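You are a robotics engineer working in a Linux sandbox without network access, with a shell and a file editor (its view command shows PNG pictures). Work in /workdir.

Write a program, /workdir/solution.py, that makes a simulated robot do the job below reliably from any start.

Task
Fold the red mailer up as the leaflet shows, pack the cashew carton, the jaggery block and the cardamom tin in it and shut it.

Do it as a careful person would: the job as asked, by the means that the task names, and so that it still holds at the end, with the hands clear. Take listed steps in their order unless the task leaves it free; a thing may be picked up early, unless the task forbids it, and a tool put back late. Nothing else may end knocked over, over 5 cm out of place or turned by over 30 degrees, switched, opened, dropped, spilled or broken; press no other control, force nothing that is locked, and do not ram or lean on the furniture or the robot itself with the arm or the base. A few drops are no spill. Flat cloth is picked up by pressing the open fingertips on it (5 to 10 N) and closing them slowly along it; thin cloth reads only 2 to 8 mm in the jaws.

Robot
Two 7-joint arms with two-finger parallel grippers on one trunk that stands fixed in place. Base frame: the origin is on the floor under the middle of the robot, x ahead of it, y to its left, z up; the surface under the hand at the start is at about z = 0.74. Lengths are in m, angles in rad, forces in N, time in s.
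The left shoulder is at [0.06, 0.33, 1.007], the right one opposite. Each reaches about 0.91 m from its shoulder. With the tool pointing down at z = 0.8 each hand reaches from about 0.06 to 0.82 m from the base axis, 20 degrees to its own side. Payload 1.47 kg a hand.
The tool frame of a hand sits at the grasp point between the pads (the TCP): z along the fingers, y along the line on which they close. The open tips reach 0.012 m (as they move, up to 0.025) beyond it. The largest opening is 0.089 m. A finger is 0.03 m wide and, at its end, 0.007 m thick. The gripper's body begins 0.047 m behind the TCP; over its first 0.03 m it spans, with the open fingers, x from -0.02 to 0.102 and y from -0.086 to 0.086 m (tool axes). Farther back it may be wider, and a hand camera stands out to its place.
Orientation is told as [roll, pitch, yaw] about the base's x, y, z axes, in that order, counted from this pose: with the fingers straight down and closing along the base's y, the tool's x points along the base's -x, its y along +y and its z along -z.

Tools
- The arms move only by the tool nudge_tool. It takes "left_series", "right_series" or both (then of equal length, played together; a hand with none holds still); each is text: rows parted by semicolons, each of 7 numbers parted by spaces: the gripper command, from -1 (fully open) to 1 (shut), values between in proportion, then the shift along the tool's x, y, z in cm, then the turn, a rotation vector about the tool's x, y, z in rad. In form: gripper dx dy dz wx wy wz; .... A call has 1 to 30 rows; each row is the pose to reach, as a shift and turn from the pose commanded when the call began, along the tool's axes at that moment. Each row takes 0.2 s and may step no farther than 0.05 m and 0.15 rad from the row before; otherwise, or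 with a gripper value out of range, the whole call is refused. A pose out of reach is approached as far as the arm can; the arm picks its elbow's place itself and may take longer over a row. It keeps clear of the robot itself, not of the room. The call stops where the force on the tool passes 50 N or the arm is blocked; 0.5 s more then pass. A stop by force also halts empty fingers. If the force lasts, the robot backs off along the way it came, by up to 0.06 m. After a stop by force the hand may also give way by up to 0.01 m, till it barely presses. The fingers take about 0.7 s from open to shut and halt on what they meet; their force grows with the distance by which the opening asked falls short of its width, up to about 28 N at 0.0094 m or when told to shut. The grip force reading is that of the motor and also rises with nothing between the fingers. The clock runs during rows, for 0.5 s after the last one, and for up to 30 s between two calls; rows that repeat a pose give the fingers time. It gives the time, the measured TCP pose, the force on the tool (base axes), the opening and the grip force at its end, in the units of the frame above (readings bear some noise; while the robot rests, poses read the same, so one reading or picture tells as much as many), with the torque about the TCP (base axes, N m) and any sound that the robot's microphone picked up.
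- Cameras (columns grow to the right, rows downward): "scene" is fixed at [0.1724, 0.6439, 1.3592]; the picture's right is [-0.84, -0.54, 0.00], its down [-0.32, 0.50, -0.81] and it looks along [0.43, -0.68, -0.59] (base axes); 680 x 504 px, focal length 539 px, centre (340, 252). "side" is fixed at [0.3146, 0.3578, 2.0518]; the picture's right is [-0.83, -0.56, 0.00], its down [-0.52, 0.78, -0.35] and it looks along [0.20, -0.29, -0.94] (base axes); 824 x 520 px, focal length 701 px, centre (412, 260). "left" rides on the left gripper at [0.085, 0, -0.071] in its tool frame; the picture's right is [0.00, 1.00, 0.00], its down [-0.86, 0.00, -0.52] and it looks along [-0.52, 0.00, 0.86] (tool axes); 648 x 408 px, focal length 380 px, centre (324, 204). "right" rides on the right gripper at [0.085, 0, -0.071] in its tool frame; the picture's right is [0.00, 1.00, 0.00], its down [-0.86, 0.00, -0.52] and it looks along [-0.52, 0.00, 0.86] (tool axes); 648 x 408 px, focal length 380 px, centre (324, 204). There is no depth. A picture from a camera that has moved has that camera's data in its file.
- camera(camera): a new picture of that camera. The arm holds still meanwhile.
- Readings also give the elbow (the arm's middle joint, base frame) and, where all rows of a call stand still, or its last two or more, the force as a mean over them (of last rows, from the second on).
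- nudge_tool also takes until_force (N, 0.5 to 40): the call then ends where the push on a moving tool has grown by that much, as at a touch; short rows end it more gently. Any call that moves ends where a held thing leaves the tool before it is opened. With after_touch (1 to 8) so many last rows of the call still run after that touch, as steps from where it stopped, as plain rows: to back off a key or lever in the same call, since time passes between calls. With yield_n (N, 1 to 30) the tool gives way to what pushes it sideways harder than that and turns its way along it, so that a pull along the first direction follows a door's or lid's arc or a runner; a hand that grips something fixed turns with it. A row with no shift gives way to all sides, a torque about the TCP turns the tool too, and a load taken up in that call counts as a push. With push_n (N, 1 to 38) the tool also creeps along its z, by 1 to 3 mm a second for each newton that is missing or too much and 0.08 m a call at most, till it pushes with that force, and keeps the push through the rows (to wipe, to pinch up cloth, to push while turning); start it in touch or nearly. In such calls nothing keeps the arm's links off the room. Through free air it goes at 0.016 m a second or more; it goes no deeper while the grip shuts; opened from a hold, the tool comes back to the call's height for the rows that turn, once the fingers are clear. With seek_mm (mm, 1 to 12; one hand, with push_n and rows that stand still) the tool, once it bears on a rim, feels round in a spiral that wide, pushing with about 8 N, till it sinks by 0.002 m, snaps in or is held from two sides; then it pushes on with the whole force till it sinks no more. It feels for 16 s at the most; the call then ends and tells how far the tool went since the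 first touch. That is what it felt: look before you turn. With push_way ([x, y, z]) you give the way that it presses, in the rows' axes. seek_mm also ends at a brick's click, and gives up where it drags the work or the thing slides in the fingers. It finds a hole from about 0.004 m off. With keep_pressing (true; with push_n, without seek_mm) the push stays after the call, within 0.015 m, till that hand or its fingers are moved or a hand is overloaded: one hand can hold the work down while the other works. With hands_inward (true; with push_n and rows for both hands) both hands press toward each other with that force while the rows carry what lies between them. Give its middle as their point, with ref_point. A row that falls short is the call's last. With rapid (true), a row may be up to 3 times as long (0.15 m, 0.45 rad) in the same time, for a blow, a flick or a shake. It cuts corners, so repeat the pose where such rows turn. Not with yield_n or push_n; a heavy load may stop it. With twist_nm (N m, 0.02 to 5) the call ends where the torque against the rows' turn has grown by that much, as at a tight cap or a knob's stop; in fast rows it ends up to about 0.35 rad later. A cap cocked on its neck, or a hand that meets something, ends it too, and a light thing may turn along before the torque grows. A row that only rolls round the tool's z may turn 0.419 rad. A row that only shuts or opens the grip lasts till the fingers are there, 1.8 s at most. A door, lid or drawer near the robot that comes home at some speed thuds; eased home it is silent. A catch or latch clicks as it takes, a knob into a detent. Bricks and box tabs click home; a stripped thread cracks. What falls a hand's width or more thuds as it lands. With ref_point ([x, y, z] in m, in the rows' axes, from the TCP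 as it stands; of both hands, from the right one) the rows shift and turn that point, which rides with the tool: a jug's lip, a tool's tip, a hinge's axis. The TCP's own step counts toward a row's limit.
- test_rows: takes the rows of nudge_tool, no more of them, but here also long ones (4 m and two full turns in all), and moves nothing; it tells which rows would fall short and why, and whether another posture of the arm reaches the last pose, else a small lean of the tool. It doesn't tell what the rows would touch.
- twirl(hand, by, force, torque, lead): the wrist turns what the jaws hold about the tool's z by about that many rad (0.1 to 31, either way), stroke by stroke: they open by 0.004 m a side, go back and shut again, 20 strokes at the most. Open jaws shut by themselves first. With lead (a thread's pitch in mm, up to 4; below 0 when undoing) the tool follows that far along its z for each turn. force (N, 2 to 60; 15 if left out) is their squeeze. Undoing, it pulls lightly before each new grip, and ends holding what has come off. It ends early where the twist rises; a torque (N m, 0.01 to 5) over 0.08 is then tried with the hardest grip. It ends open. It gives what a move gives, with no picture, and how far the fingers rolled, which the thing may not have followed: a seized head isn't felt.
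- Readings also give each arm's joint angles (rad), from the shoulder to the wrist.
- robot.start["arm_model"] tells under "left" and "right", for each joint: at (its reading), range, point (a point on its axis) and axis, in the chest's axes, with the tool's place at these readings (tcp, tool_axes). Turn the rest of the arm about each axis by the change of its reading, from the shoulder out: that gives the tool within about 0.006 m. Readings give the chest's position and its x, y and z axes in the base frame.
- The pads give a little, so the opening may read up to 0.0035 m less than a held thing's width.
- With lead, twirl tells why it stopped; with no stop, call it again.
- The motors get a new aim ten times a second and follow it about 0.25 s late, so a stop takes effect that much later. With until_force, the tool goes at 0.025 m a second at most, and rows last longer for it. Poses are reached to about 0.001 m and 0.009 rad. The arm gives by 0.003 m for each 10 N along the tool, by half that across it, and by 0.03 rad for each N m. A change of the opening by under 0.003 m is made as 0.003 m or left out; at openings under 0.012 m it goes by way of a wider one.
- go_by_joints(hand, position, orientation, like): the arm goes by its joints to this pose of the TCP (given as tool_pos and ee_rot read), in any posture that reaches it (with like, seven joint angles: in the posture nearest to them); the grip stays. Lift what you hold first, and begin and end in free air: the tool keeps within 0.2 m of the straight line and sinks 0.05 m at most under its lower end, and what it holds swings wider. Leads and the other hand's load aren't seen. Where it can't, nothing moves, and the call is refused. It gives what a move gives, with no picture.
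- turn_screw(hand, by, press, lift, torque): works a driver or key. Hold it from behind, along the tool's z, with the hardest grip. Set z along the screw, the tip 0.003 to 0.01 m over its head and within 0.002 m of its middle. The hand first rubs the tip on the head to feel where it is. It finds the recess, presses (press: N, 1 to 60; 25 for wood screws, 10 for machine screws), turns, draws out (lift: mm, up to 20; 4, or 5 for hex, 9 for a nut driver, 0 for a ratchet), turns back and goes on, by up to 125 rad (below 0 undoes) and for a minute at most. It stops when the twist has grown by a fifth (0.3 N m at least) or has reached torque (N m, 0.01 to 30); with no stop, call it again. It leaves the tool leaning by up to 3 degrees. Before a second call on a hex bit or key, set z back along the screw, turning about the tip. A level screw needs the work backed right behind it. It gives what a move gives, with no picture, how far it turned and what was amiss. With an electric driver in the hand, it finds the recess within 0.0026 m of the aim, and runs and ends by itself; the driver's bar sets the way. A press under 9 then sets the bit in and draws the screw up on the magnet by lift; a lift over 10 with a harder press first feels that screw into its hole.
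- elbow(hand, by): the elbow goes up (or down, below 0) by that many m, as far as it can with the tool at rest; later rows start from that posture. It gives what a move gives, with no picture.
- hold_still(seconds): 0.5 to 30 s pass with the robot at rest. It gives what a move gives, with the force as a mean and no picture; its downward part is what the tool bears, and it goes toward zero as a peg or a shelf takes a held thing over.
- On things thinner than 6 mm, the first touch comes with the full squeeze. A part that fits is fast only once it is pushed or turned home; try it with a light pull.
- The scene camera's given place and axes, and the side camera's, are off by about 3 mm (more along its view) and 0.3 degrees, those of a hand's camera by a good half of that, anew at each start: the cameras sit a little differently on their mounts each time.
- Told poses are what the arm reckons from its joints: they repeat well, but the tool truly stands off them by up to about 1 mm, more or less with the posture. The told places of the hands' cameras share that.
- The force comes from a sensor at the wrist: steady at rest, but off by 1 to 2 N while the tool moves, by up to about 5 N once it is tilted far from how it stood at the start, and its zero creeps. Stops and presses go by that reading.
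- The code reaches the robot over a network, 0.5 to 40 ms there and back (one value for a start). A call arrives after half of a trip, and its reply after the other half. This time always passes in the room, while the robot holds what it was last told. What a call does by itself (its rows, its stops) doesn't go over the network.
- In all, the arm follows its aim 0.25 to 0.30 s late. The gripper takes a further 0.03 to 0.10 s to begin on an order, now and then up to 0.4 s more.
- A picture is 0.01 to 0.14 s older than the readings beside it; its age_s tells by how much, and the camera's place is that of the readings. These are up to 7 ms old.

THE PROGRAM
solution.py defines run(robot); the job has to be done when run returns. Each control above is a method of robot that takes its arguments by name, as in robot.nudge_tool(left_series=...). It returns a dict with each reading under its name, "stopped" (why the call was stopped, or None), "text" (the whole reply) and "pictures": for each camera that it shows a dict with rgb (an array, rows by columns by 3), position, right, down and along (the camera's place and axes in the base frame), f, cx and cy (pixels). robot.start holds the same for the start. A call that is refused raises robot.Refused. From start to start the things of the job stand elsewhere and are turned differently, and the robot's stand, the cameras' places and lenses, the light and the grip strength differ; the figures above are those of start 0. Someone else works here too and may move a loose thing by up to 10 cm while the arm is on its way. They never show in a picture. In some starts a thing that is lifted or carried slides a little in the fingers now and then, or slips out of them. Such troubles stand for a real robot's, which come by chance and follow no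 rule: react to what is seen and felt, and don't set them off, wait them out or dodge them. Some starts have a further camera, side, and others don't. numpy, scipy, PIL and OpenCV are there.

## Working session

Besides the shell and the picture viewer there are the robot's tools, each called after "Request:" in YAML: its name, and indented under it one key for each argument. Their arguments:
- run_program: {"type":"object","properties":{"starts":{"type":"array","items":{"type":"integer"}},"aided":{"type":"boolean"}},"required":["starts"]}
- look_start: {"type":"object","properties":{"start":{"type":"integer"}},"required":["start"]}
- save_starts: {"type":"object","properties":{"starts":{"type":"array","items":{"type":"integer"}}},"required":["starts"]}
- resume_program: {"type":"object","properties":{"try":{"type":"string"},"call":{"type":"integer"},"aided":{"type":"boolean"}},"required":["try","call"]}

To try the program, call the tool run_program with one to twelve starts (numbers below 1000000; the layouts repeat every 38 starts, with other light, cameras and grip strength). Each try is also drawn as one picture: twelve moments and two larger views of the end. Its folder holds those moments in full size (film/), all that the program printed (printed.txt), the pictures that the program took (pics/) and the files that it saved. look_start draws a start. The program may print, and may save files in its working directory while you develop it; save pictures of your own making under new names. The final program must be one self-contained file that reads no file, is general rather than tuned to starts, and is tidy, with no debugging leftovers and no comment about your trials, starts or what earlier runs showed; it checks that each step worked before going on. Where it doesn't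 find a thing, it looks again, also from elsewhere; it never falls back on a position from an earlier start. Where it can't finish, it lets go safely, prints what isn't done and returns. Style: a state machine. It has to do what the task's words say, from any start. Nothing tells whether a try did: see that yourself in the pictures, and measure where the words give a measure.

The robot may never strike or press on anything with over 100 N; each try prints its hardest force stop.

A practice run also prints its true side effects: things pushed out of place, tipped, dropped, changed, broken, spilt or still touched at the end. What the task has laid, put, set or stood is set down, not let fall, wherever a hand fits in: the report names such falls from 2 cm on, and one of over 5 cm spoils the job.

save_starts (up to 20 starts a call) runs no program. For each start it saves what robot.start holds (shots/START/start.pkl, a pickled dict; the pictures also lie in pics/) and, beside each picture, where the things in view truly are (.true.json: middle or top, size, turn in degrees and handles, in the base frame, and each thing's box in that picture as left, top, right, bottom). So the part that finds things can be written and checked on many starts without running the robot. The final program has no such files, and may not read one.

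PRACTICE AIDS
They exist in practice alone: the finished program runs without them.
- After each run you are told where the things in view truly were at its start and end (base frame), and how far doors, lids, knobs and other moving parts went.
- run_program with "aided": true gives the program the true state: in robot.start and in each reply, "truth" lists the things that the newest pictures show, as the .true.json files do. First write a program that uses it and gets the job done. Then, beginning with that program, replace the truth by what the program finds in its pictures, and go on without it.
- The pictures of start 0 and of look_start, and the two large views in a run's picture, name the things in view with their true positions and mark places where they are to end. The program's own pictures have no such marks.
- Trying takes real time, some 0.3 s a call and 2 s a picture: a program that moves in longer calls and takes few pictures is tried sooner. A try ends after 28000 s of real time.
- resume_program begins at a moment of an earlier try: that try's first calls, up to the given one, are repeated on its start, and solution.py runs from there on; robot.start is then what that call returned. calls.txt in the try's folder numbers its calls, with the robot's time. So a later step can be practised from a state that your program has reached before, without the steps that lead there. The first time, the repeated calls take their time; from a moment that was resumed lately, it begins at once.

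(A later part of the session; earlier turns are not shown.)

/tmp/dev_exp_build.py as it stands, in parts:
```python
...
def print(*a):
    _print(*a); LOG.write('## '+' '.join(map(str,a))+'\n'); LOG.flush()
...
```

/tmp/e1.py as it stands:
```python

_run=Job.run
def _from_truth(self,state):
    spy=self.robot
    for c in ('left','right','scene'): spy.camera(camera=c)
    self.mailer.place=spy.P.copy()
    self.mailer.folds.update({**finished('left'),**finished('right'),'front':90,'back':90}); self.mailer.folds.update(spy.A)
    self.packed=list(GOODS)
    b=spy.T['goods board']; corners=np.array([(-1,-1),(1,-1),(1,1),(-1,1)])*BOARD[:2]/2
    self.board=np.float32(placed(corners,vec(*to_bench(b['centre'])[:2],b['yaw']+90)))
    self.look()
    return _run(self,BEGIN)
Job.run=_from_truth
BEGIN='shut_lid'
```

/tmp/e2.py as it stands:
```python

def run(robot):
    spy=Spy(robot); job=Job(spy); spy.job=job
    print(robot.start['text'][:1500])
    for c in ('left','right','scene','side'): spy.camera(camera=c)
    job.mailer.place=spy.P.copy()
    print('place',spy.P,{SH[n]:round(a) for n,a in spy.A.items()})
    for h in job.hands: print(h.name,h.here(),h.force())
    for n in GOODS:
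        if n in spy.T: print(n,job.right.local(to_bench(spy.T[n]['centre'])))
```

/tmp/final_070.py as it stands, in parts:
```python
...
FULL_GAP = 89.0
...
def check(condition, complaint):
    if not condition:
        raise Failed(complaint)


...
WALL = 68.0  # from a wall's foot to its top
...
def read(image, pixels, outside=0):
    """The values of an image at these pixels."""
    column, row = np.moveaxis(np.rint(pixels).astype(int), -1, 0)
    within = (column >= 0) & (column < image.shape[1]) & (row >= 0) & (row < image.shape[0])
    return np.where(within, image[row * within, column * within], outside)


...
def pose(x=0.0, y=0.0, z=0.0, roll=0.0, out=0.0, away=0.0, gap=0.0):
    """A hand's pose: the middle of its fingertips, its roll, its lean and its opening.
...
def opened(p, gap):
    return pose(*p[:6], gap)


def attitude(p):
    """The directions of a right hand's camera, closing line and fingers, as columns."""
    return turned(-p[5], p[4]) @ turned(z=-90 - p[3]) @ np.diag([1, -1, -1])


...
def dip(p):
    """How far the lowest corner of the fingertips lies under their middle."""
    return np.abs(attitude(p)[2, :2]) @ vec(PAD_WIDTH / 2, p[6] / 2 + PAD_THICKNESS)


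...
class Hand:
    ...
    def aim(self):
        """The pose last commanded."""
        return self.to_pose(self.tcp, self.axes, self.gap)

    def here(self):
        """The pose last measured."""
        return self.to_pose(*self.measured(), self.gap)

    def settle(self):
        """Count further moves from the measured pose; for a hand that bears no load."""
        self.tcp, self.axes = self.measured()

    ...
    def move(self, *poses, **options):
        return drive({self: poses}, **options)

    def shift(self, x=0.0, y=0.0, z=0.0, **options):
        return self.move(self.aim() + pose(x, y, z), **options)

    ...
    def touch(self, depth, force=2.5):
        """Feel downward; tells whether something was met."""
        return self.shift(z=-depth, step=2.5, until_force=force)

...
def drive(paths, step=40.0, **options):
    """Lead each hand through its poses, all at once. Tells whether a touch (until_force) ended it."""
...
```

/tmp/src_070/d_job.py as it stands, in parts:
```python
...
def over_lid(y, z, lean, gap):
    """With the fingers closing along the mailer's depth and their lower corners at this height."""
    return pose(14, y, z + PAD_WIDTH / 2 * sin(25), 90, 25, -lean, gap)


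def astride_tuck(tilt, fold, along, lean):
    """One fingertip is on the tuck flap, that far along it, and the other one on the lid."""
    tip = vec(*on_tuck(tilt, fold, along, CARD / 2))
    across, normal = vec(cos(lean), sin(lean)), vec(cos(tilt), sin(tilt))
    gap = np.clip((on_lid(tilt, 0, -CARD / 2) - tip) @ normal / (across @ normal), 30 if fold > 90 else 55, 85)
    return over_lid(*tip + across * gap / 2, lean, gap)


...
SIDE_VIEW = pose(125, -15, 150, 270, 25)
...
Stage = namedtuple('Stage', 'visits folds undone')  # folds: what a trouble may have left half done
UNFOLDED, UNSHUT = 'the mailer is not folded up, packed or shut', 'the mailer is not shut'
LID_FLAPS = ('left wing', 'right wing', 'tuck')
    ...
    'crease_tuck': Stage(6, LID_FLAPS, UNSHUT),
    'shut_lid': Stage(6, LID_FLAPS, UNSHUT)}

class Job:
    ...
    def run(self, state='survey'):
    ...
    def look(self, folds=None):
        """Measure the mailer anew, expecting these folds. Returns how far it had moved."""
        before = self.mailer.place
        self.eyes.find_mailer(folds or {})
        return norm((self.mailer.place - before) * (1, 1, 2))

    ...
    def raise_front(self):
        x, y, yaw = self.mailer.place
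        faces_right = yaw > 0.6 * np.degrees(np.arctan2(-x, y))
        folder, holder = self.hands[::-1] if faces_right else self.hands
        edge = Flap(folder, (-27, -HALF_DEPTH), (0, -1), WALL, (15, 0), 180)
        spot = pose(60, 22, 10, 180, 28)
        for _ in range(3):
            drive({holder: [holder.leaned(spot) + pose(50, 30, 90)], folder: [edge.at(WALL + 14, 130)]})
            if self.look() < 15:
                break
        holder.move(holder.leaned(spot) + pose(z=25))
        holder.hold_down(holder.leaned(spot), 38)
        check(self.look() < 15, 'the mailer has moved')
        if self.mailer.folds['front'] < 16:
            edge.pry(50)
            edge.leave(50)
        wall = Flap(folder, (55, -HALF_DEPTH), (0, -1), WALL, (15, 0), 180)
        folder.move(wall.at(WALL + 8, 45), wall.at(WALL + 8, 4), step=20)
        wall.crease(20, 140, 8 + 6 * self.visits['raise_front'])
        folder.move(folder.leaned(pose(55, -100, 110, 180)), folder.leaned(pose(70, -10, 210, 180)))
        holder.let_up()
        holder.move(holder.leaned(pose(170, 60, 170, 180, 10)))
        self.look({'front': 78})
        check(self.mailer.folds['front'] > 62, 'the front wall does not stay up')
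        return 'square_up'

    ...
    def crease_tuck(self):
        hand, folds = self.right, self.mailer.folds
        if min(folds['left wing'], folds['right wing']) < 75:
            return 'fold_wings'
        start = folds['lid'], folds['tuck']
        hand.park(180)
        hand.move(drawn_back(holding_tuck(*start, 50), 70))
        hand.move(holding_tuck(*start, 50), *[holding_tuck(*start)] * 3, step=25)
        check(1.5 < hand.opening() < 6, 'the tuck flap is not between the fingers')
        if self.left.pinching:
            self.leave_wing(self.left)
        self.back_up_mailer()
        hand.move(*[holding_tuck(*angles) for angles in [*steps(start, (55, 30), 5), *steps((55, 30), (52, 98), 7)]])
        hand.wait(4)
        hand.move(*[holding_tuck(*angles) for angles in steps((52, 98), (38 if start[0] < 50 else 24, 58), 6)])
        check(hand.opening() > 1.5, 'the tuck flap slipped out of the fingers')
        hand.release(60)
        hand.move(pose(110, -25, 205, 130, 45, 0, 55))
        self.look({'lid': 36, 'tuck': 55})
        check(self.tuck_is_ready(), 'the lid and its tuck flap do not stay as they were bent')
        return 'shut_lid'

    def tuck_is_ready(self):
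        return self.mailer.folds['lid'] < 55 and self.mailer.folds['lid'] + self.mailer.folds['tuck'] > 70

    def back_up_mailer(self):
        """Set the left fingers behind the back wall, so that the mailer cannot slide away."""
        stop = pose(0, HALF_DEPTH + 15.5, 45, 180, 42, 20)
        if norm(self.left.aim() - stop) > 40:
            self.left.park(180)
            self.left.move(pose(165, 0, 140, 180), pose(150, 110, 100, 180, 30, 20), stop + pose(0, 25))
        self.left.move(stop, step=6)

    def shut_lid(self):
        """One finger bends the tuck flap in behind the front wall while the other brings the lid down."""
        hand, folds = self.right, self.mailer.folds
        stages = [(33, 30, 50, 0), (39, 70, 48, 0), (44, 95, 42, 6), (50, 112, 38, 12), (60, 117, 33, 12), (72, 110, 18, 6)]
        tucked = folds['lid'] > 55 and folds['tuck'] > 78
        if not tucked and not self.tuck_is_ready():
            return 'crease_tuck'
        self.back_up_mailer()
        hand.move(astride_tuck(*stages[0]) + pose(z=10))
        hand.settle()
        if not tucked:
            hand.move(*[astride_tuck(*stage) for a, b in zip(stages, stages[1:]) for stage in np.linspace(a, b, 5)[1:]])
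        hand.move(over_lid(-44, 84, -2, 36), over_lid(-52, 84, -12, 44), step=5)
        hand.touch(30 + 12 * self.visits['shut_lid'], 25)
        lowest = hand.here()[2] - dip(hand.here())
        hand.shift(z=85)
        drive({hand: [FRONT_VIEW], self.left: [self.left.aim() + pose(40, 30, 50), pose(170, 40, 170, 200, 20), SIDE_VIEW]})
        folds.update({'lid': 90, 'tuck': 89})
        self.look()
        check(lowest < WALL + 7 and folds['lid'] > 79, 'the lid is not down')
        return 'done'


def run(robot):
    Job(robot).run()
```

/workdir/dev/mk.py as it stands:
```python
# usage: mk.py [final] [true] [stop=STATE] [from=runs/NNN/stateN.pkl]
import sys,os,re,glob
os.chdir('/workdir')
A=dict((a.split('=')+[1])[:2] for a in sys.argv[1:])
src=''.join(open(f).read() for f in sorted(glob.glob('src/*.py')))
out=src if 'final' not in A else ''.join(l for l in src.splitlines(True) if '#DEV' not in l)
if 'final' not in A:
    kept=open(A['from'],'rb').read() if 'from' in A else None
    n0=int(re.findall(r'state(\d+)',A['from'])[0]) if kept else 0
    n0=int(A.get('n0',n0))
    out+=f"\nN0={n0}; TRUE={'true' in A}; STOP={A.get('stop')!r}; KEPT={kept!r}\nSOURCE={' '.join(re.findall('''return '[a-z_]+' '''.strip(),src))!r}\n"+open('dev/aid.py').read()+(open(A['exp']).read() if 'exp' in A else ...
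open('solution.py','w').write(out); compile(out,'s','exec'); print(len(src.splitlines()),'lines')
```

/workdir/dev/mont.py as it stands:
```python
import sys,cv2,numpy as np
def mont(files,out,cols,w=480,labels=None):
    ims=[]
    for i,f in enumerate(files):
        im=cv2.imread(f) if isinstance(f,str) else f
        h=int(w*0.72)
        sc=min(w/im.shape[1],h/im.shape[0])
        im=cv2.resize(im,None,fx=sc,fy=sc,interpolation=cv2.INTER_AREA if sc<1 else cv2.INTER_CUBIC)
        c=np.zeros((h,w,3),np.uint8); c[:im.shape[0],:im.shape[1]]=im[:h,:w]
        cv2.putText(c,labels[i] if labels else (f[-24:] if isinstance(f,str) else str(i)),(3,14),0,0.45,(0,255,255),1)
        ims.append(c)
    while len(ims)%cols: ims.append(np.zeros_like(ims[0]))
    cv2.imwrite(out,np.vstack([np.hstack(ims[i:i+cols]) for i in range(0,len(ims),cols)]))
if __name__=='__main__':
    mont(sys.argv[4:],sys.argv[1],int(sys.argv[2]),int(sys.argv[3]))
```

```bash
cd /workdir && sed -n 215,337p src/b2_eyes.py; ls runs/071_start13349/pics | tail -26 | grep png | tr '\n' ' '; ls dev; python3 dev/mont.py /tmp/m.png 2 800 $(ls runs/071_start13349/pics/*.png | tail -12 | grep -E "left|right" | head -2) $(ls runs/071_start14376/pics/*.png | tail -4 | grep -E "left|right")
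```

```text
    """Everything in a view that may be this one of the goods: how well it matches, and its place."""
    for body, image, levels in patches(view, name):
        for level in levels:
            for contour in cv2.findContours(np.uint8(image > level), cv2.RETR_LIST, cv2.CHAIN_APPROX_SIMPLE)[0]:
                if cv2.contourArea(contour, True) < -50:
                    overlap, place = fit_body(view, body, contour, GOODS[name].size[2])
                    if overlap > 0.8:
                        yield overlap - norm(place[:3] - view.eye) / 8000, place


class Eyes:
    """Finds the mailer and the goods, and learns on the way how the cameras sit on their mounts."""

    def __init__(self, robot, mailer):
        self.robot, self.mailer = robot, mailer
        self.mounts = np.zeros((len(CAMERAS), 6))
        self.certainty = np.diag(np.outer(list(CAMERAS.values()), [1, 1, 1.4, 0.1, 0.1, 0.1]).ravel() ** -2)

    def views(self, cameras=CAMERAS):
        views = [View(camera, self.robot.camera(camera=camera)['pictures'][camera])
                 for camera in cameras if camera != 'side' or camera in self.robot.start['pictures']]
        return self.mounted(views, self.mounts)

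    @staticmethod
    def mounted(views, mounts):
        for view in views:
            view.mount(mounts[list(CAMERAS).index(view.camera)])
        return views

    def agreement(self, edges, values, slack):
        shape = Shape(values)
        return sum(seen.agreement(*shape.outline(seen.view)[:2], slack) for seen in edges)

    def search(self, edges, values, reach, turn):
        """The best few places for the mailer's shape within this reach and turn."""
        shape, pace = Shape(values), 10
        outlines = [[part[::2] for part in shape.outline(seen.view)[:2]] for seen in edges]
        origin, grid = vec(*values[:2], 0), np.arange(-reach, reach + 1, pace)
        shifts = np.stack(np.meshgrid(grid, grid, 0), -1).reshape(-1, 1, 3)
        places, scores = [], []
        for yaw in range(-turn, turn + 1, 5):
            axes = turned(z=yaw).T
            scores += [sum(seen.agreement((points - origin) @ axes + origin + shifts, ways @ axes, 1.3 * pace)
                           for seen, (points, ways) in zip(edges, outlines))]
            places += [values[:3] + shifts[:, 0] + yaw * UP]
        places, scores = np.vstack(places), np.hstack(scores)
        for _ in range(3):
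            place = places[scores.argmax()]
            scores[norm((places - place) * (1, 1, 2), axis=1) < 25] = -np.inf
            yield np.r_[place, values[3:]]

    def refine(self, edges, values, expected, spreads, slacks):
        """Fit the values and the cameras' mounts to the edges. Also returns what is then certain of the mounts."""
        count, values, mounts = len(values), values.copy(), self.mounts.copy()
        prior = block_diag(np.diag(spreads ** -2), self.certainty)
        for slack in slacks:
            shape = Shape(values)
            matrix, pull = prior.copy(), prior @ np.r_[expected - values, (self.mounts - mounts).ravel()]
            for seen, view in zip(edges, self.mounted([seen.view for seen in edges], mounts)):
                points, ways, owners = shape.outline(view)
                found, off, _ = seen.match(points, ways)
                distance = norm(points - view.eye, axis=1)
                weights = np.maximum(1 - (off / (1.5 + slack * view.focal / distance)) ** 2, 0) ** 2
                weights /= 2.5 + 4 * (distance / view.focal) ** 2
                lines = np.hstack([ways, np.cross(points, ways)])
                rates = np.zeros((len(points), len(pull)))
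                rates[:, :count] = lines @ np.transpose(shape.twists) * shape.moved_by[owners]
                first = count + 6 * list(CAMERAS).index(view.camera)
                rates[:, first:first + 3] = -ways @ view.axes
                rates[:, first + 3:first + 6] = -lines @ np.transpose([twist(view.eye, axis) for axis in view.axes.T])
                matrix += rates.T * weights @ rates
                pull += rates.T * weights @ (distance * dots(view.rays(found), ways))
            change = np.linalg.solve(matrix, pull)
            values += change[:count]
            mounts += change[count:].reshape(-1, 6)
        self.mounted([seen.view for seen in edges], self.mounts)
        return values, mounts, np.linalg.inv(np.linalg.inv(matrix)[count:, count:])

    def scan(self, edges, values, index, likely, slack):
        """The values with one fold set to the angle that suits the edges best."""
        trials = np.tile(values, (33, 1))
        trials[1:, index] = np.linspace(-8, 116, 32)
        return max(trials, key=lambda trial: self.agreement(edges, trial, slack) - np.sqrt(abs(trial[index] - likely)))

    def find_mailer(self, folds, views=None, reach=120, turn=30):
        """Measure the mailer near where it was. `folds` are those that have changed, with their likely angles."""
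        edges = [RedEdges(view) for view in views or self.views()]
        loose = {name: index for index, name in enumerate(PANELS, 3) if name in ('front', 'back', 'lid', *folds)}
        expected = np.r_[self.mailer.place, list({**self.mailer.folds, **folds}.values())]
        rigid = np.r_[500, 500, 500, np.full(len(PANELS), 0.7)]
        spreads = np.r_[rigid[:3], [15 if name in folds else 6 if name in loose else 0.7 for name in PANELS]]
        fits = [self.refine(edges, start, expected, rigid, (12, 9, 6, 4))[0]
                for start in (expected, *self.search(edges, expected, reach, turn))]
        values = max(fits + [expected], key=lambda fit: self.agreement(edges, fit, 5))
        for slack in (6, 3):
            for index in loose.values():
                values = self.scan(edges, values, index, expected[index], slack)
            values, mounts, certainty = self.refine(edges, values, expected, spreads, (slack, slack, 3, 2, 1.5))
        self.score = self.agreement(edges, values, 3) #DEV
        self.edges = edges #DEV
        check(self.agreement(edges, values, 3) > 45, 'the mailer is not to be seen')
        self.mounts, self.certainty = mounts, certainty
        self.mailer.place = values[:3]
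        self.mailer.folds.update({name: values[index] for name, index in loose.items()})

    def find_good(self, name, near, views):
        """The place (x, y, z, yaw) of one of the goods, or None."""
        found = [sighting for view in views for sighting in sightings(view, name)]
        return max(found, key=lambda sighting: sighting[0] - norm((sighting[1] - near)[:2]) / 3000, default=(0, None))[1]

    def find_everything(self):
        """Find the flat mailer anywhere within reach. Returns the places of the goods and the corners of their board."""
        views = self.views()
        self.mailer.place = vec(-50, 520, 0)
        self.find_mailer({}, views, 300, 180)
        self.mailer.place[2] = (self.mailer.yaw + 180) % 360 - 180
        goods = {name: self.find_good(name, vec(0, 550, 0, 0), self.mounted(views, self.mounts)) for name in GOODS}
        check(all(place is not None for place in goods.values()), 'not all the goods are to be seen')
        row = np.array(list(goods.values()))[:, :2]
        check(norm(row - row.mean(0), axis=1).max() < BOARD[1] / 2, 'the goods seen are not on one board')
        across = np.linalg.svd(row - row.mean(0))[2][1]
        corners = np.array([(-1, -1), (1, -1), (1, 1), (-1, 1)]) * BOARD[:2] / 2
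        return goods, np.float32(placed(corners, vec(*row.mean(0), np.degrees(np.arctan2(across[1], across[0])))))
416_side.png 425_left.png 426_right.png 427_scene.png 428_side.png 438_left.png 439_right.png 440_scene.png 441_side.png 453_left.png 454_right.png 455_scene.png 456_side.png aid.py
am.pkl
blank.png
cal.py
comp.py
e1.py
e10.py
e11.py
e2.py
e3.py
e4.py
e5.py
e6.py
e7.py
e8.py
e9.py
ed.py
ends.py
exp_truth.py
fake.py
geo.py
ik.py
ik2.py
lg.sh
lib0.py
mk.py
mk.sh
mont.py
old_a.py
old_aid.py
old_c.py
rect.py
split.py
st.py
summ.py
tabs.py
top.py
vis.py
visg.py
x1.py
x2.py
x3.py
x4.py
```

View /tmp/m.png

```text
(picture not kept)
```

```bash
cd /workdir && cat dev/ed.py && grep -n "SIDE_VIEW\|FRONT_VIEW" src/*.py && python3 - <<'E'
import sys; sys.path.insert(0,'dev')
from ed import sub
f='src/d_job.py'
s=open(f).read()
a=s.index("    def shut_lid(self):"); b=s.index("\n\ndef run(robot):")
new='''    def tuck_is_in(self):
        return self.mailer.folds['lid'] > 55 and self.mailer.folds['tuck'] > 78

    def tuck_in(self):
        """One finger bends the tuck flap in behind the front wall while the other brings the lid down."""
        hand = self.right
        stages = [(33, 30, 50, 0), (39, 70, 48, 0), (44, 95, 42, 6), (50, 112, 38, 12), (60, 117, 33, 12), (72, 110, 18, 6)]
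        if not self.tuck_is_ready():
            return 'shut_lid' if self.tuck_is_in() else 'crease_tuck'
        self.back_up_mailer()
        hand.move(astride_tuck(*stages[0]) + pose(z=10))
        hand.settle()
        hand.move(*[astride_tuck(*stage) for a, b in zip(stages, stages[1:]) for stage in np.linspace(a, b, 5)[1:]])
        hand.move(over_lid(-36, 86, 0, 64), step=5)
        hand.shift(z=70, step=20)
        self.left.move(self.left.aim() + pose(40, 30, 50), pose(170, 40, 170, 200, 20))
        self.look_at_lid(76, 102)
        check(self.tuck_is_in(), 'the tuck flap has not gone in')
        return 'shut_lid'

    def look_at_lid(self, tilt, fold):
        """From both sides and between the open fingers, where a raised lid shows against the table."""
        drive({hand: [opened(SIDE_VIEW, FULL_GAP)] for hand in self.hands})
        self.mailer.folds.update({'lid': tilt, 'tuck': fold})
        return self.look()

    def shut_lid(self):
        hand, folds = self.right, self.mailer.folds
        hand.move(pose(0, -36, 125, 270, 25))
        hand.move(pose(0, -36, 88, 270, 25), step=6, until_force=20)
        hand.touch(hand.aim()[2] - 62, 20)
        lowest = hand.here()[2] - dip(hand.here())
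        hand.shift(z=60)
        moved = self.look_at_lid(90, 89)
        check(lowest < WALL + 5 and moved < 15 and folds['lid'] > 85, 'the lid is not down')
        return 'done'
'''
open(f,'w').write(s[:a]+new+s[b:])
s=open(f).read()
s=s.replace("""bent')
        return 'shut_lid'""","""bent')
        return 'tuck_in'""").replace("""    'shut_lid': Stage(6, LID_FLAPS, UNSHUT)}""","""    'tuck_in': Stage(6, LID_FLAPS, UNSHUT),
    'shut_lid': Stage(1, (), UNSHUT)}""")
open(f,'w').write(s)
E
python3 - <<'E'
import sys; sys.path.insert(0,'/tmp')
import importlib.util
sp=importlib.util.spec_from_file_location('s','/tmp/final_070.py'); S=importlib.util.module_from_spec(sp); sp.loader.exec_module(S)
import numpy as np
for st in [(50, 112, 38, 12), (60, 117, 33, 12), (72, 110, 18, 6)]:
    p=S.astride_tuck(*st); A=S.attitude(p)
    print(np.round(p,1), 'tips', np.round(p[:3]+A[:,1]*p[6]/2,1), np.round(p[:3]-A[:,1]*p[6]/2,1))
for a in [(-44,84,-2,36),(-52,84,-12,44),(-36,86,0,64)]:
    p=S.over_lid(*a); A=S.attitude(p)
    print(np.round(p,1), 'tips', np.round(p[:3]+A[:,1]*p[6]/2,1), np.round(p[:3]-A[:,1]*p[6]/2,1))
E
cd /workdir; sed "s/    self.look()/    self.look(); self.look_at_lid(82,97)/" /tmp/e1.py > /tmp/e2.py; python3 dev/mk.py n0=407 exp=/tmp/e2.py
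```

```text
def sub(f,a,b,n=1):
    f='/workdir/src/'+f if '/' not in f else f
    s=open(f).read(); assert s.count(a)>=1,('missing',a); assert n==0 or s.count(a)==n,(a,s.count(a)); open(f,'w').write(s.replace(a,b))
def between(f,a,z,b):
    f='/workdir/src/'+f if '/' not in f else f
    s=open(f).read(); assert s.count(a)==1,(a,s.count(a)); i=s.index(a); j=s.index(z,i+len(a)); open(f,'w').write(s[:i]+b+s[j:])
src/d_job.py:126:SIDE_VIEW = pose(125, -15, 150, 270, 25)
src/d_job.py:128:FRONT_VIEW = pose(100, -70, 200, 0, 0, -8)
src/d_job.py:130:INSIDE_VIEW = pose(0, 0, 172, 0, 0, -3, FULL_GAP)
src/d_job.py:317:        drive({right: [pose(160, -10, 110, 180, 45)], left: [pose(200, 160, 140, 270), pose(200, 0, 150, 270, 25), SIDE_VIEW]})
src/d_job.py:338:            hand.move(SIDE_VIEW)
src/d_job.py:468:        self.right.move(FRONT_VIEW + pose(60))
src/d_job.py:470:        hand.move(pose(SIDE, 0, 130, 270), SIDE_VIEW)
src/d_job.py:503:        drive({hand: [FRONT_VIEW] for hand in self.hands})
src/d_job.py:563:        close = INSIDE_VIEW if x < SIDE else drawn_back(hand.leaned(pose(max(x, 190), y, z, 0, 0, -8, FULL_GAP)), 115)
src/d_job.py:564:        for view in (close, pose(max(x, 225), y - 40, 270, gap=FULL_GAP), INSIDE_VIEW, pose(170, -90, 250, gap=FULL_GAP)):
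src/d_job.py:760:        drive({hand: [FRONT_VIEW], self.left: [self.left.aim() + pose(40, 30, 50), pose(170, 40, 170, 200, 20), SIDE_VIEW]})
[ 14.  -19.3 118.9  90.   25.  -12.   47.1] tips [ 15.1   3.8 123.6] [ 12.9 -42.3 114.2]
[ 14.  -20.9 105.3  90.   25.  -12.   46.9] tips [ 15.1   2.  110. ] [ 12.9 -43.8 100.6]
[ 14.  -28.4  95.7  90.   25.   -6.   46. ] tips [14.5 -5.5 98. ] [ 13.5 -51.3  93.3]
[ 14.  -44.   90.3  90.   25.    2.   36. ] tips [ 13.9 -26.   89.7] [ 14.1 -62.   90.9]
[ 14.  -52.   90.3  90.   25.   12.   44. ] tips [ 13.  -30.5  85.9] [ 15.  -73.5  94.8]
[ 14.  -36.   92.3  90.   25.    0.   64. ] tips [14.  -4.  92.3] [ 14.  -68.   92.3]
1557 lines
```

Request:
resume_program:
  try: "071_start13349"
  call: 407
  aided: true

```text
start 13349: the program ran to its end; ended at 773 s after 21 calls; force stops 0; side effects: none; picture: runs/074_start13349/film.png
truly, at the start (base frame, m): red mailer middle [0.511, 0.171, 0.741], turned -104.0 degrees; cashew carton middle [0.538, -0.137, 0.758], turned -69.0 degrees; red mailer inside top [0.514, 0.17, 0.743], turned -104.0 degrees; jaggery block middle [0.451, -0.176, 0.758], turned -62.0 degrees; cardamom tin middle [0.625, -0.098, 0.758], turned -66.0 degrees; goods board middle [0.538, -0.137, 0.744], turned -66.0 degrees; red mailer left front ear middle [0.45, 0.306, 0.741], turned to -0.0 degrees (shut 90.0, open 0.0); red mailer front wall middle [0.421, 0.193, 0.741], turned to 0.0 degrees (shut 90.0, open 0.0); red mailer left outer wall middle [0.542, 0.294, 0.741], turned to -0.0 degrees (shut 90.0, open 0.0); red mailer left wall top middle [0.551, 0.331, 0.741], turned to 0.0 degrees (shut 90.0, open 0.0); red mailer right inner wall middle [0.461, -0.025, 0.741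], turned to 0.0 degrees (shut 90.0, open 0.0); red mailer left inner wall middle [0.56, 0.366, 0.741], turned to 0.0 degrees (shut 90.0, open 0.0); red mailer right front ear middle [0.393, 0.08, 0.741], turned to -0.0 degrees (shut 90.0, open 0.0); red mailer left back ear middle [0.628, 0.261, 0.741], turned to 0.0 degrees (shut 90.0, open 0.0); red mailer right wall top middle [0.47, 0.011, 0.741], turned to 0.0 degrees (shut 90.0, open 0.0); red mailer back wall middle [0.601, 0.148, 0.741], turned to -0.0 degrees (shut 90.0, open 0.0)
truly, at the end (base frame, m): red mailer middle [0.552, 0.196, 0.741], turned -84.0 degrees; red mailer left wall top middle [0.543, 0.286, 0.81], turned to 87.4 degrees (shut 90.0, open 0.0); red mailer right wall top middle [0.561, 0.107, 0.81], turned to 84.5 degrees (shut 90.0, open 0.0); red mailer left lid wing middle [0.545, 0.278, 0.782], turned to 89.1 degrees (shut 90.0, open 0.0); red mailer right lid wing middle [0.562, 0.115, 0.782], turned to 89.1 degrees (shut 90.0, open 0.0); red mailer left outer wall middle [0.542, 0.289, 0.776], turned to 89.6 degrees (shut 90.0, open 0.0); red mailer right outer wall middle [0.562, 0.103, 0.776], turned to 89.6 degrees (shut 90.0, open 0.0); red mailer right inner wall middle [0.561, 0.11, 0.777], turned to 94.9 degrees (shut 90.0, open 0.0); red mailer left inner wall middle [0.543, 0.282, 0.776], turned to 92.0 degrees (shut 90.0, open 0.0); red mailer lid middle [0.553, 0.196, 0.807], turned to 91.5 degrees (shut 90.0, open 0.0); red mailer tuck flap middle [0.496, 0.19, 0.774], turned to 88.1 degrees (shut 90.0, open 0.0); red mailer front wall middle [0.493, 0.19, 0.775], turned to 89.3 degrees (shut 90.0, open 0.0); red mailer back wall middle [0.61, 0.203, 0.776], turned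 to 90.8 degrees (shut 90.0, open 0.0); goods board middle [0.538, -0.137, 0.744], turned -66.0 degrees; blue napkin middle [0.692, 0.619, 0.754], its own corners [[0.714, 0.65, 0.741], [0.767, 0.598, 0.742], [0.74, 0.567, 0.749], [0.6, 0.702, 0.741]], 33% lying open; mailer leaflet middle [0.94, 0.102, 0.873], turned -86.0 degrees
truly, parts that move: red mailer left front ear turns from 90 (shut) to 0 (open) degrees: -0 at the start, -0 to -0 on the way, -0 at the end; red mailer front wall turns from 90 (shut) to 0 (open) degrees: 0 at the start, 0 to 89.5 on the way, 89.3 at the end; red mailer left outer wall turns from 90 (shut) to 0 (open) degrees: -0 at the start, -0 to 89.6 on the way, 89.6 at the end; red mailer left wall top turns from 90 (shut) to 0 (open) degrees: 0 at the start, 0 to 87.5 on the way, 87.4 at the end; red mailer right inner wall turns from 90 (shut) to 0 (open) degrees: 0 at the start, 0 to 94.9 on the way, 94.9 at the end; red mailer left inner wall turns from 90 (shut) to 0 (open) degrees: 0 at the start, 0 to 92 on the way, 92 at the end; red mailer right front ear turns from 90 (shut) to 0 (open) degrees: -0 at the start, -0 to -0 on the way, -0 at the end; red mailer left back ear turns from 90 (shut) to 0 (open) degrees: 0 at the start, 0 to 0 on the way, 0 at the end
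The mailer is folded, packed and shut.
end F=89 B=91 L=92 K=88 lO=90 lT=87 lI=92 lW=89 rO=90 rT=84 rI=95 rW=89
```

```bash
cd /workdir && grep -v "s views" runs/074_start13349/log.txt | sed -E 's/ q\[[^]]*\]//g' | cut -c1-230; python3 dev/mont.py /tmp/m.png 2 640 $(ls runs/074_start13349/pics/*.png | tail -8 | grep -E "left|right")
```

```text
[408] 754s _from_truth left m[-196 552 6] F=89 B=91 L=91 K=88 lO=90 lT=87 lI=92 lW=89 rO=90 rT=84 rI=95 rW=89
[409] 754s _from_truth right m[-196 552 6]
[410] 754s _from_truth scene m[-196 552 6]
  look410 s168 at[-196 550 6] d[ 0.3 -1.8 -0.2] F92 B91 L89 e[ 0.3 -1.8 -0.2]
[415] 759s look_at_lid<_from_truth l[126.3 -14.5 149.9][270 25 0] F[-0.3 -0.2 0.5] w89.0 r[125.6 -14.7 150.6][270 25 0] F[0.1 -0.9 0.2] w89.0 m[0 2 0]
  look415 s275 at[-196 551 6] d[ 0.4 0.5 -0. ] F92 B91 L90 e[ 0.5 -1.4 -0.2]
## >> shut_lid [419] 759s
[420] 765s shut_lid<_from_truth r[1.5 -35.8 125.9][270 25 0] F[-0.3 -1.5 0.1] w0.0 m[-1 1 0]
[421] 767s shut_lid<_from_truth r[0.9 -35.6 88.7][270 25 0] F[-0.3 -1.1 0.4] w0.0 m[-1 1 0]
[422] 770s touch<shut_lid r[0.7 -35.2 73.2][270 25 0] F[3.7 -5.4 13.1] w0.0 m[-1 1 0]
[423] 772s shut_lid<_from_truth r[0.2 -36.8 122.5][270 25 0] F[-0.4 -1. 0.4] w0.0 m[-1 1 0]
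[424] 773s look_at_lid<shut_lid l[125.2 -14.1 150.2][270 25 0] F[-0.3 -0.3 0.3] w89.0 r[125.1 -15.7 150.6][270 25 0] F[-0. -1. 0.1] w88.3 m[-1 1 0]
  look424 s324 at[-196 551 6] d[ 0.1 0.3 -0.1] F92 B92 L90 e[ 0.7 -1.1 -0.3]
## The mailer is folded, packed and shut.
## end F=89 B=91 L=92 K=88 lO=90 lT=87 lI=92 lW=89 rO=90 rT=84 rI=95 rW=89
```

View /tmp/m.png

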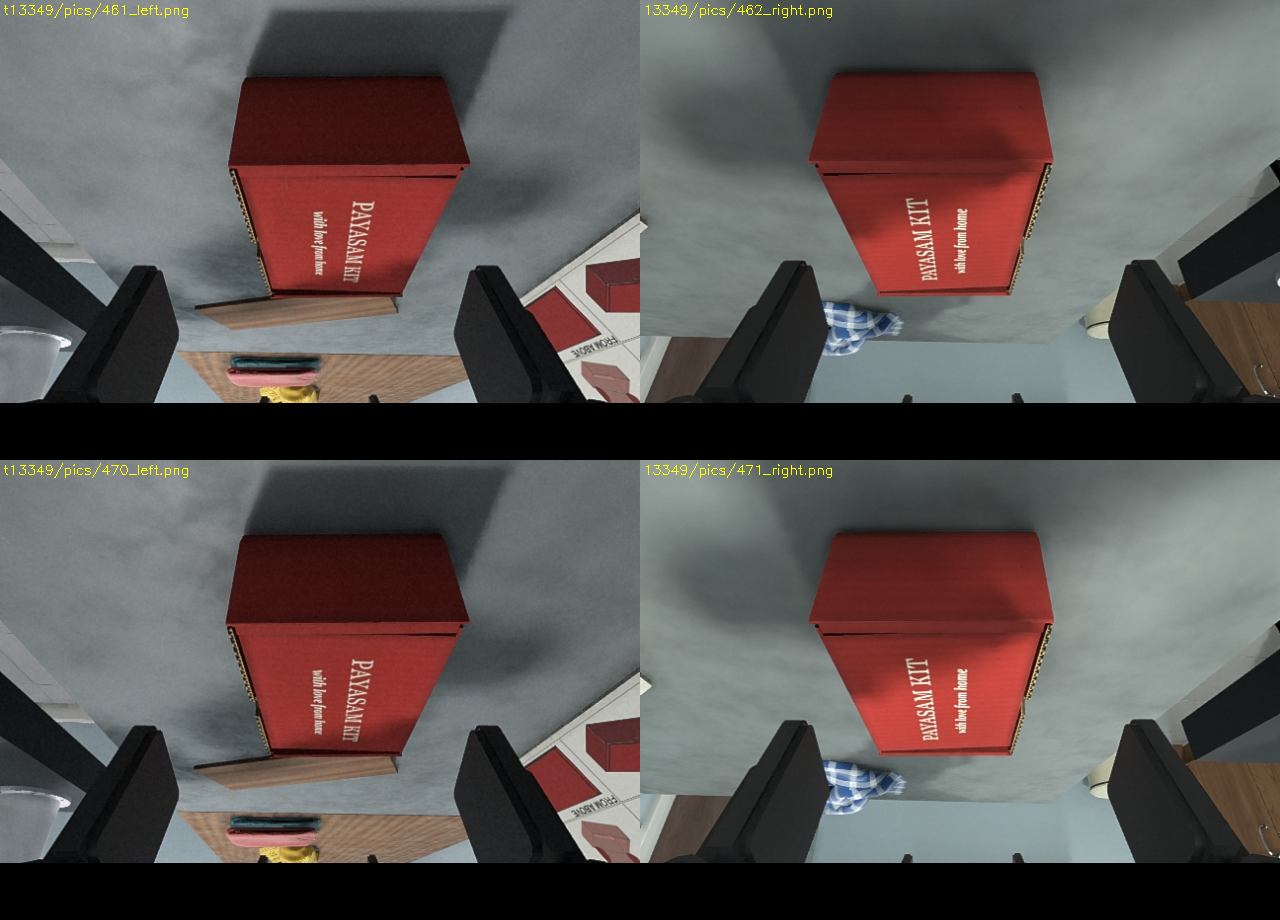

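```bash
cd /workdir && ls runs/071_start13349/pics/*.png | tail -28 | xargs -n1 basename | tr '\n' ' '; python3 dev/mont.py /tmp/m.png 3 540 $(ls runs/071_start13349/pics/*.png | tail -24 | head -12 | grep -E "left|right|side")
```

```text
362_right.png 363_scene.png 364_side.png 372_right.png 373_left.png 374_right.png 375_scene.png 376_side.png 389_left.png 390_right.png 391_scene.png 392_side.png 413_left.png 414_right.png 415_scene.png 416_side.png 425_left.png 426_right.png 427_scene.png 428_side.png 438_left.png 439_right.png 440_scene.png 441_side.png 453_left.png 454_right.png 455_scene.png 456_side.png 
```

View /tmp/m.png

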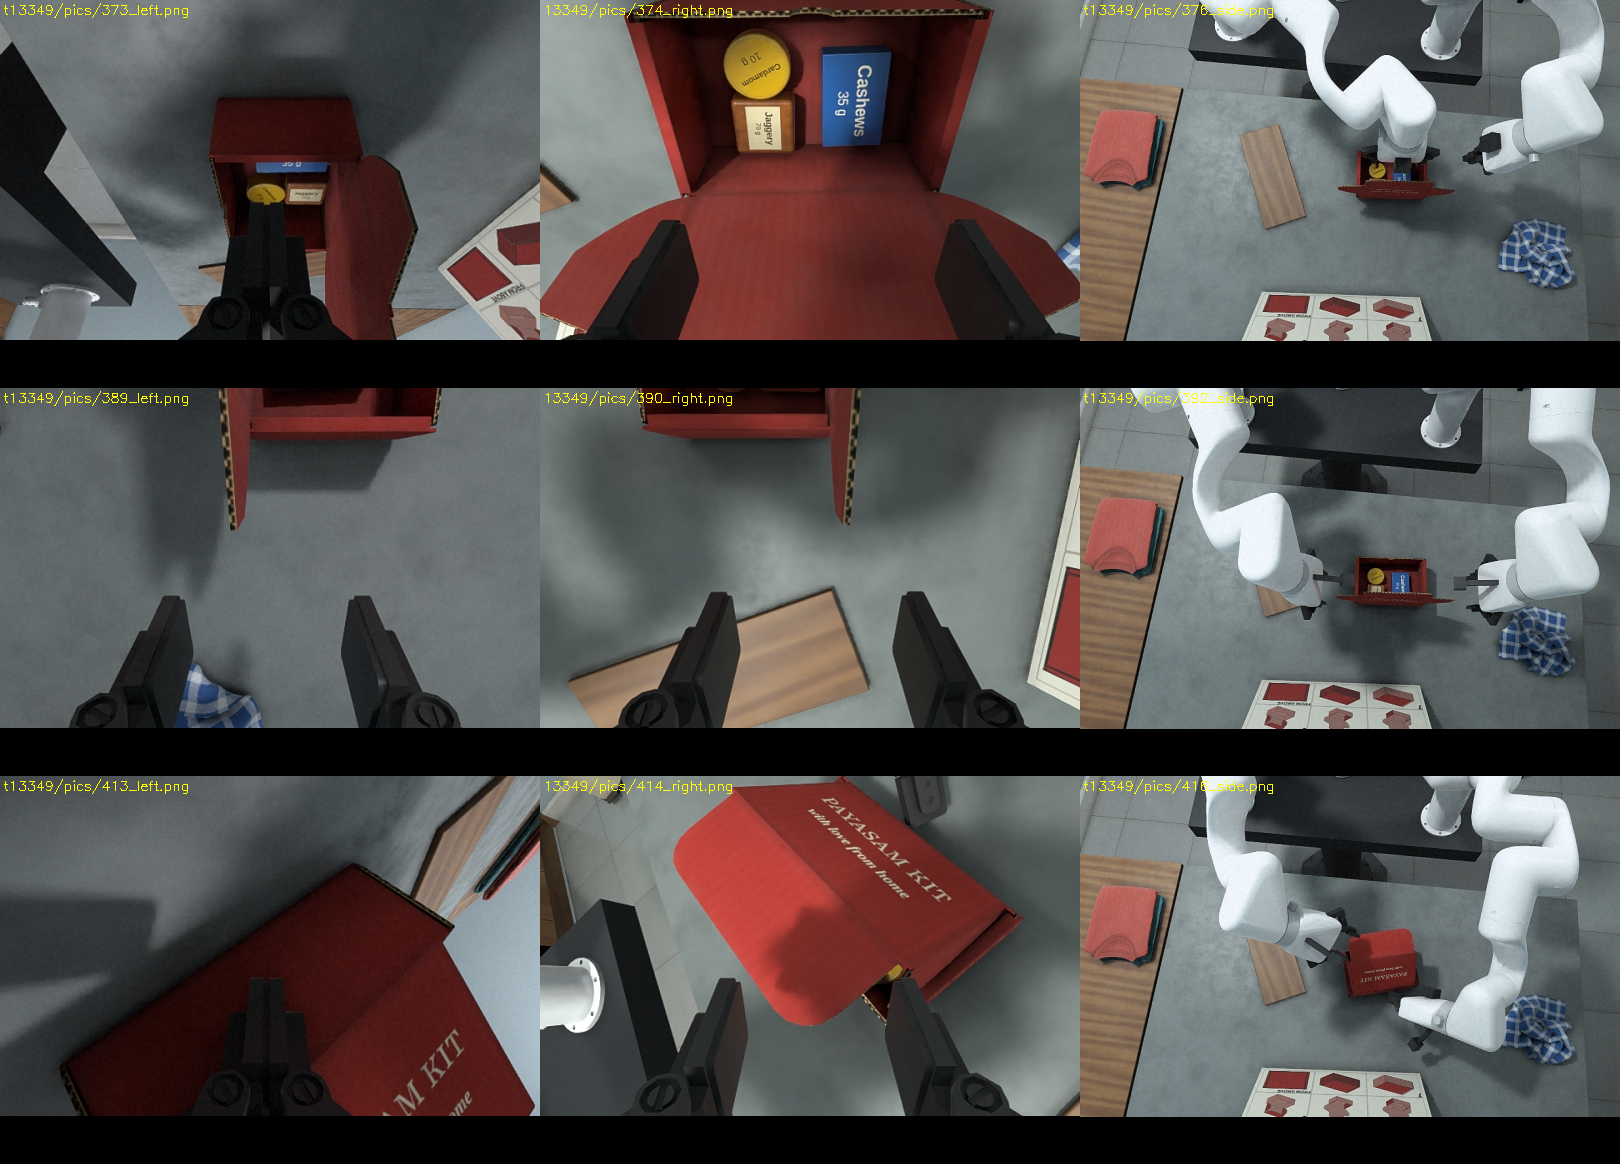

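```bash
cd /workdir && sed -i "s/BEGIN='shut_lid'/BEGIN='tuck_in'/" /tmp/e1.py && python3 dev/mk.py n0=382 exp=/tmp/e1.py
```

```text
1557 lines
```

Request:
resume_program:
  try: "071_start13349"
  call: 382
  aided: true

```text
start 13349: the program ran to its end; ended at 746 s after 29 calls; force stops 0; side effects: none; picture: runs/075_start13349/film.png
truly, at the start (base frame, m): red mailer middle [0.511, 0.171, 0.741], turned -104.0 degrees; cashew carton middle [0.538, -0.137, 0.758], turned -69.0 degrees; red mailer inside top [0.514, 0.17, 0.743], turned -104.0 degrees; jaggery block middle [0.451, -0.176, 0.758], turned -62.0 degrees; cardamom tin middle [0.625, -0.098, 0.758], turned -66.0 degrees; goods board middle [0.538, -0.137, 0.744], turned -66.0 degrees; red mailer left front ear middle [0.45, 0.306, 0.741], turned to -0.0 degrees (shut 90.0, open 0.0); red mailer front wall middle [0.421, 0.193, 0.741], turned to 0.0 degrees (shut 90.0, open 0.0); red mailer left outer wall middle [0.542, 0.294, 0.741], turned to -0.0 degrees (shut 90.0, open 0.0); red mailer left wall top middle [0.551, 0.331, 0.741], turned to 0.0 degrees (shut 90.0, open 0.0); red mailer right inner wall middle [0.461, -0.025, 0.741], turned to 0.0 degrees (shut 90.0, open 0.0); red mailer left inner wall middle [0.56, 0.366, 0.741], turned to 0.0 degrees (shut 90.0, open 0.0); red mailer right front ear middle [0.393, 0.08, 0.741], turned to -0.0 degrees (shut 90.0, open 0.0); red mailer left back ear middle [0.628, 0.261, 0.741], turned to 0.0 degrees (shut 90.0, open 0.0); red mailer right wall top middle [0.47, 0.011, 0.741], turned to 0.0 degrees (shut 90.0, open 0.0); red mailer back wall middle [0.601, 0.148, 0.741], turned to -0.0 degrees (shut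 90.0, open 0.0)
truly, at the end (base frame, m): red mailer right wall top middle [0.573, 0.112, 0.81], turned to 84.5 degrees (shut 90.0, open 0.0); red mailer left wall top middle [0.56, 0.292, 0.81], turned to 87.4 degrees (shut 90.0, open 0.0); red mailer right lid wing middle [0.574, 0.12, 0.782], turned to 89.1 degrees (shut 90.0, open 0.0); red mailer left lid wing middle [0.562, 0.284, 0.782], turned to 89.1 degrees (shut 90.0, open 0.0); red mailer right outer wall middle [0.574, 0.109, 0.776], turned to 89.6 degrees (shut 90.0, open 0.0); red mailer right inner wall middle [0.573, 0.116, 0.777], turned to 94.9 degrees (shut 90.0, open 0.0); red mailer left outer wall middle [0.56, 0.295, 0.776], turned to 89.6 degrees (shut 90.0, open 0.0); red mailer left inner wall middle [0.561, 0.288, 0.776], turned to 92.0 degrees (shut 90.0, open 0.0); red mailer lid middle [0.567, 0.202, 0.807], turned to 91.5 degrees (shut 90.0, open 0.0); red mailer tuck flap middle [0.511, 0.198, 0.774], turned to 88.1 degrees (shut 90.0, open 0.0); red mailer front wall middle [0.508, 0.198, 0.775], turned to 89.3 degrees (shut 90.0, open 0.0); red mailer back wall middle [0.625, 0.206, 0.776], turned to 90.8 degrees (shut 90.0, open 0.0); goods board middle [0.538, -0.137, 0.744], turned -66.0 degrees; blue napkin middle [0.692, 0.619, 0.754], its own corners [[0.714, 0.65, 0.741], [0.767, 0.598, 0.742], [0.74, 0.567, 0.749], [0.6, 0.702, 0.741]], 33% lying open; mailer leaflet middle [0.94, 0.102, 0.873], turned -86.0 degrees
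truly, parts that move: red mailer left front ear turns from 90 (shut) to 0 (open) degrees: -0 at the start, -0 to -0 on the way, -0 at the end; red mailer front wall turns from 90 (shut) to 0 (open) degrees: 0 at the start, 0 to 89.5 on the way, 89.3 at the end; red mailer left outer wall turns from 90 (shut) to 0 (open) degrees: -0 at the start, -0 to 89.6 on the way, 89.6 at the end; red mailer left wall top turns from 90 (shut) to 0 (open) degrees: 0 at the start, 0 to 87.5 on the way, 87.4 at the end; red mailer right inner wall turns from 90 (shut) to 0 (open) degrees: 0 at the start, 0 to 94.9 on the way, 94.9 at the end; red mailer left inner wall turns from 90 (shut) to 0 (open) degrees: 0 at the start, 0 to 92 on the way, 92 at the end; red mailer right front ear turns from 90 (shut) to 0 (open) degrees: -0 at the start, -0 to -0 on the way, -0 at the end; red mailer left back ear turns from 90 (shut) to 0 (open) degrees: 0 at the start, 0 to 0 on the way, 0 at the end
The mailer is folded, packed and shut.
end F=89 B=91 L=92 K=88 lO=90 lT=87 lI=92 rbe=90 rO=90 rT=84 rI=95 rW=89 lW=89
```

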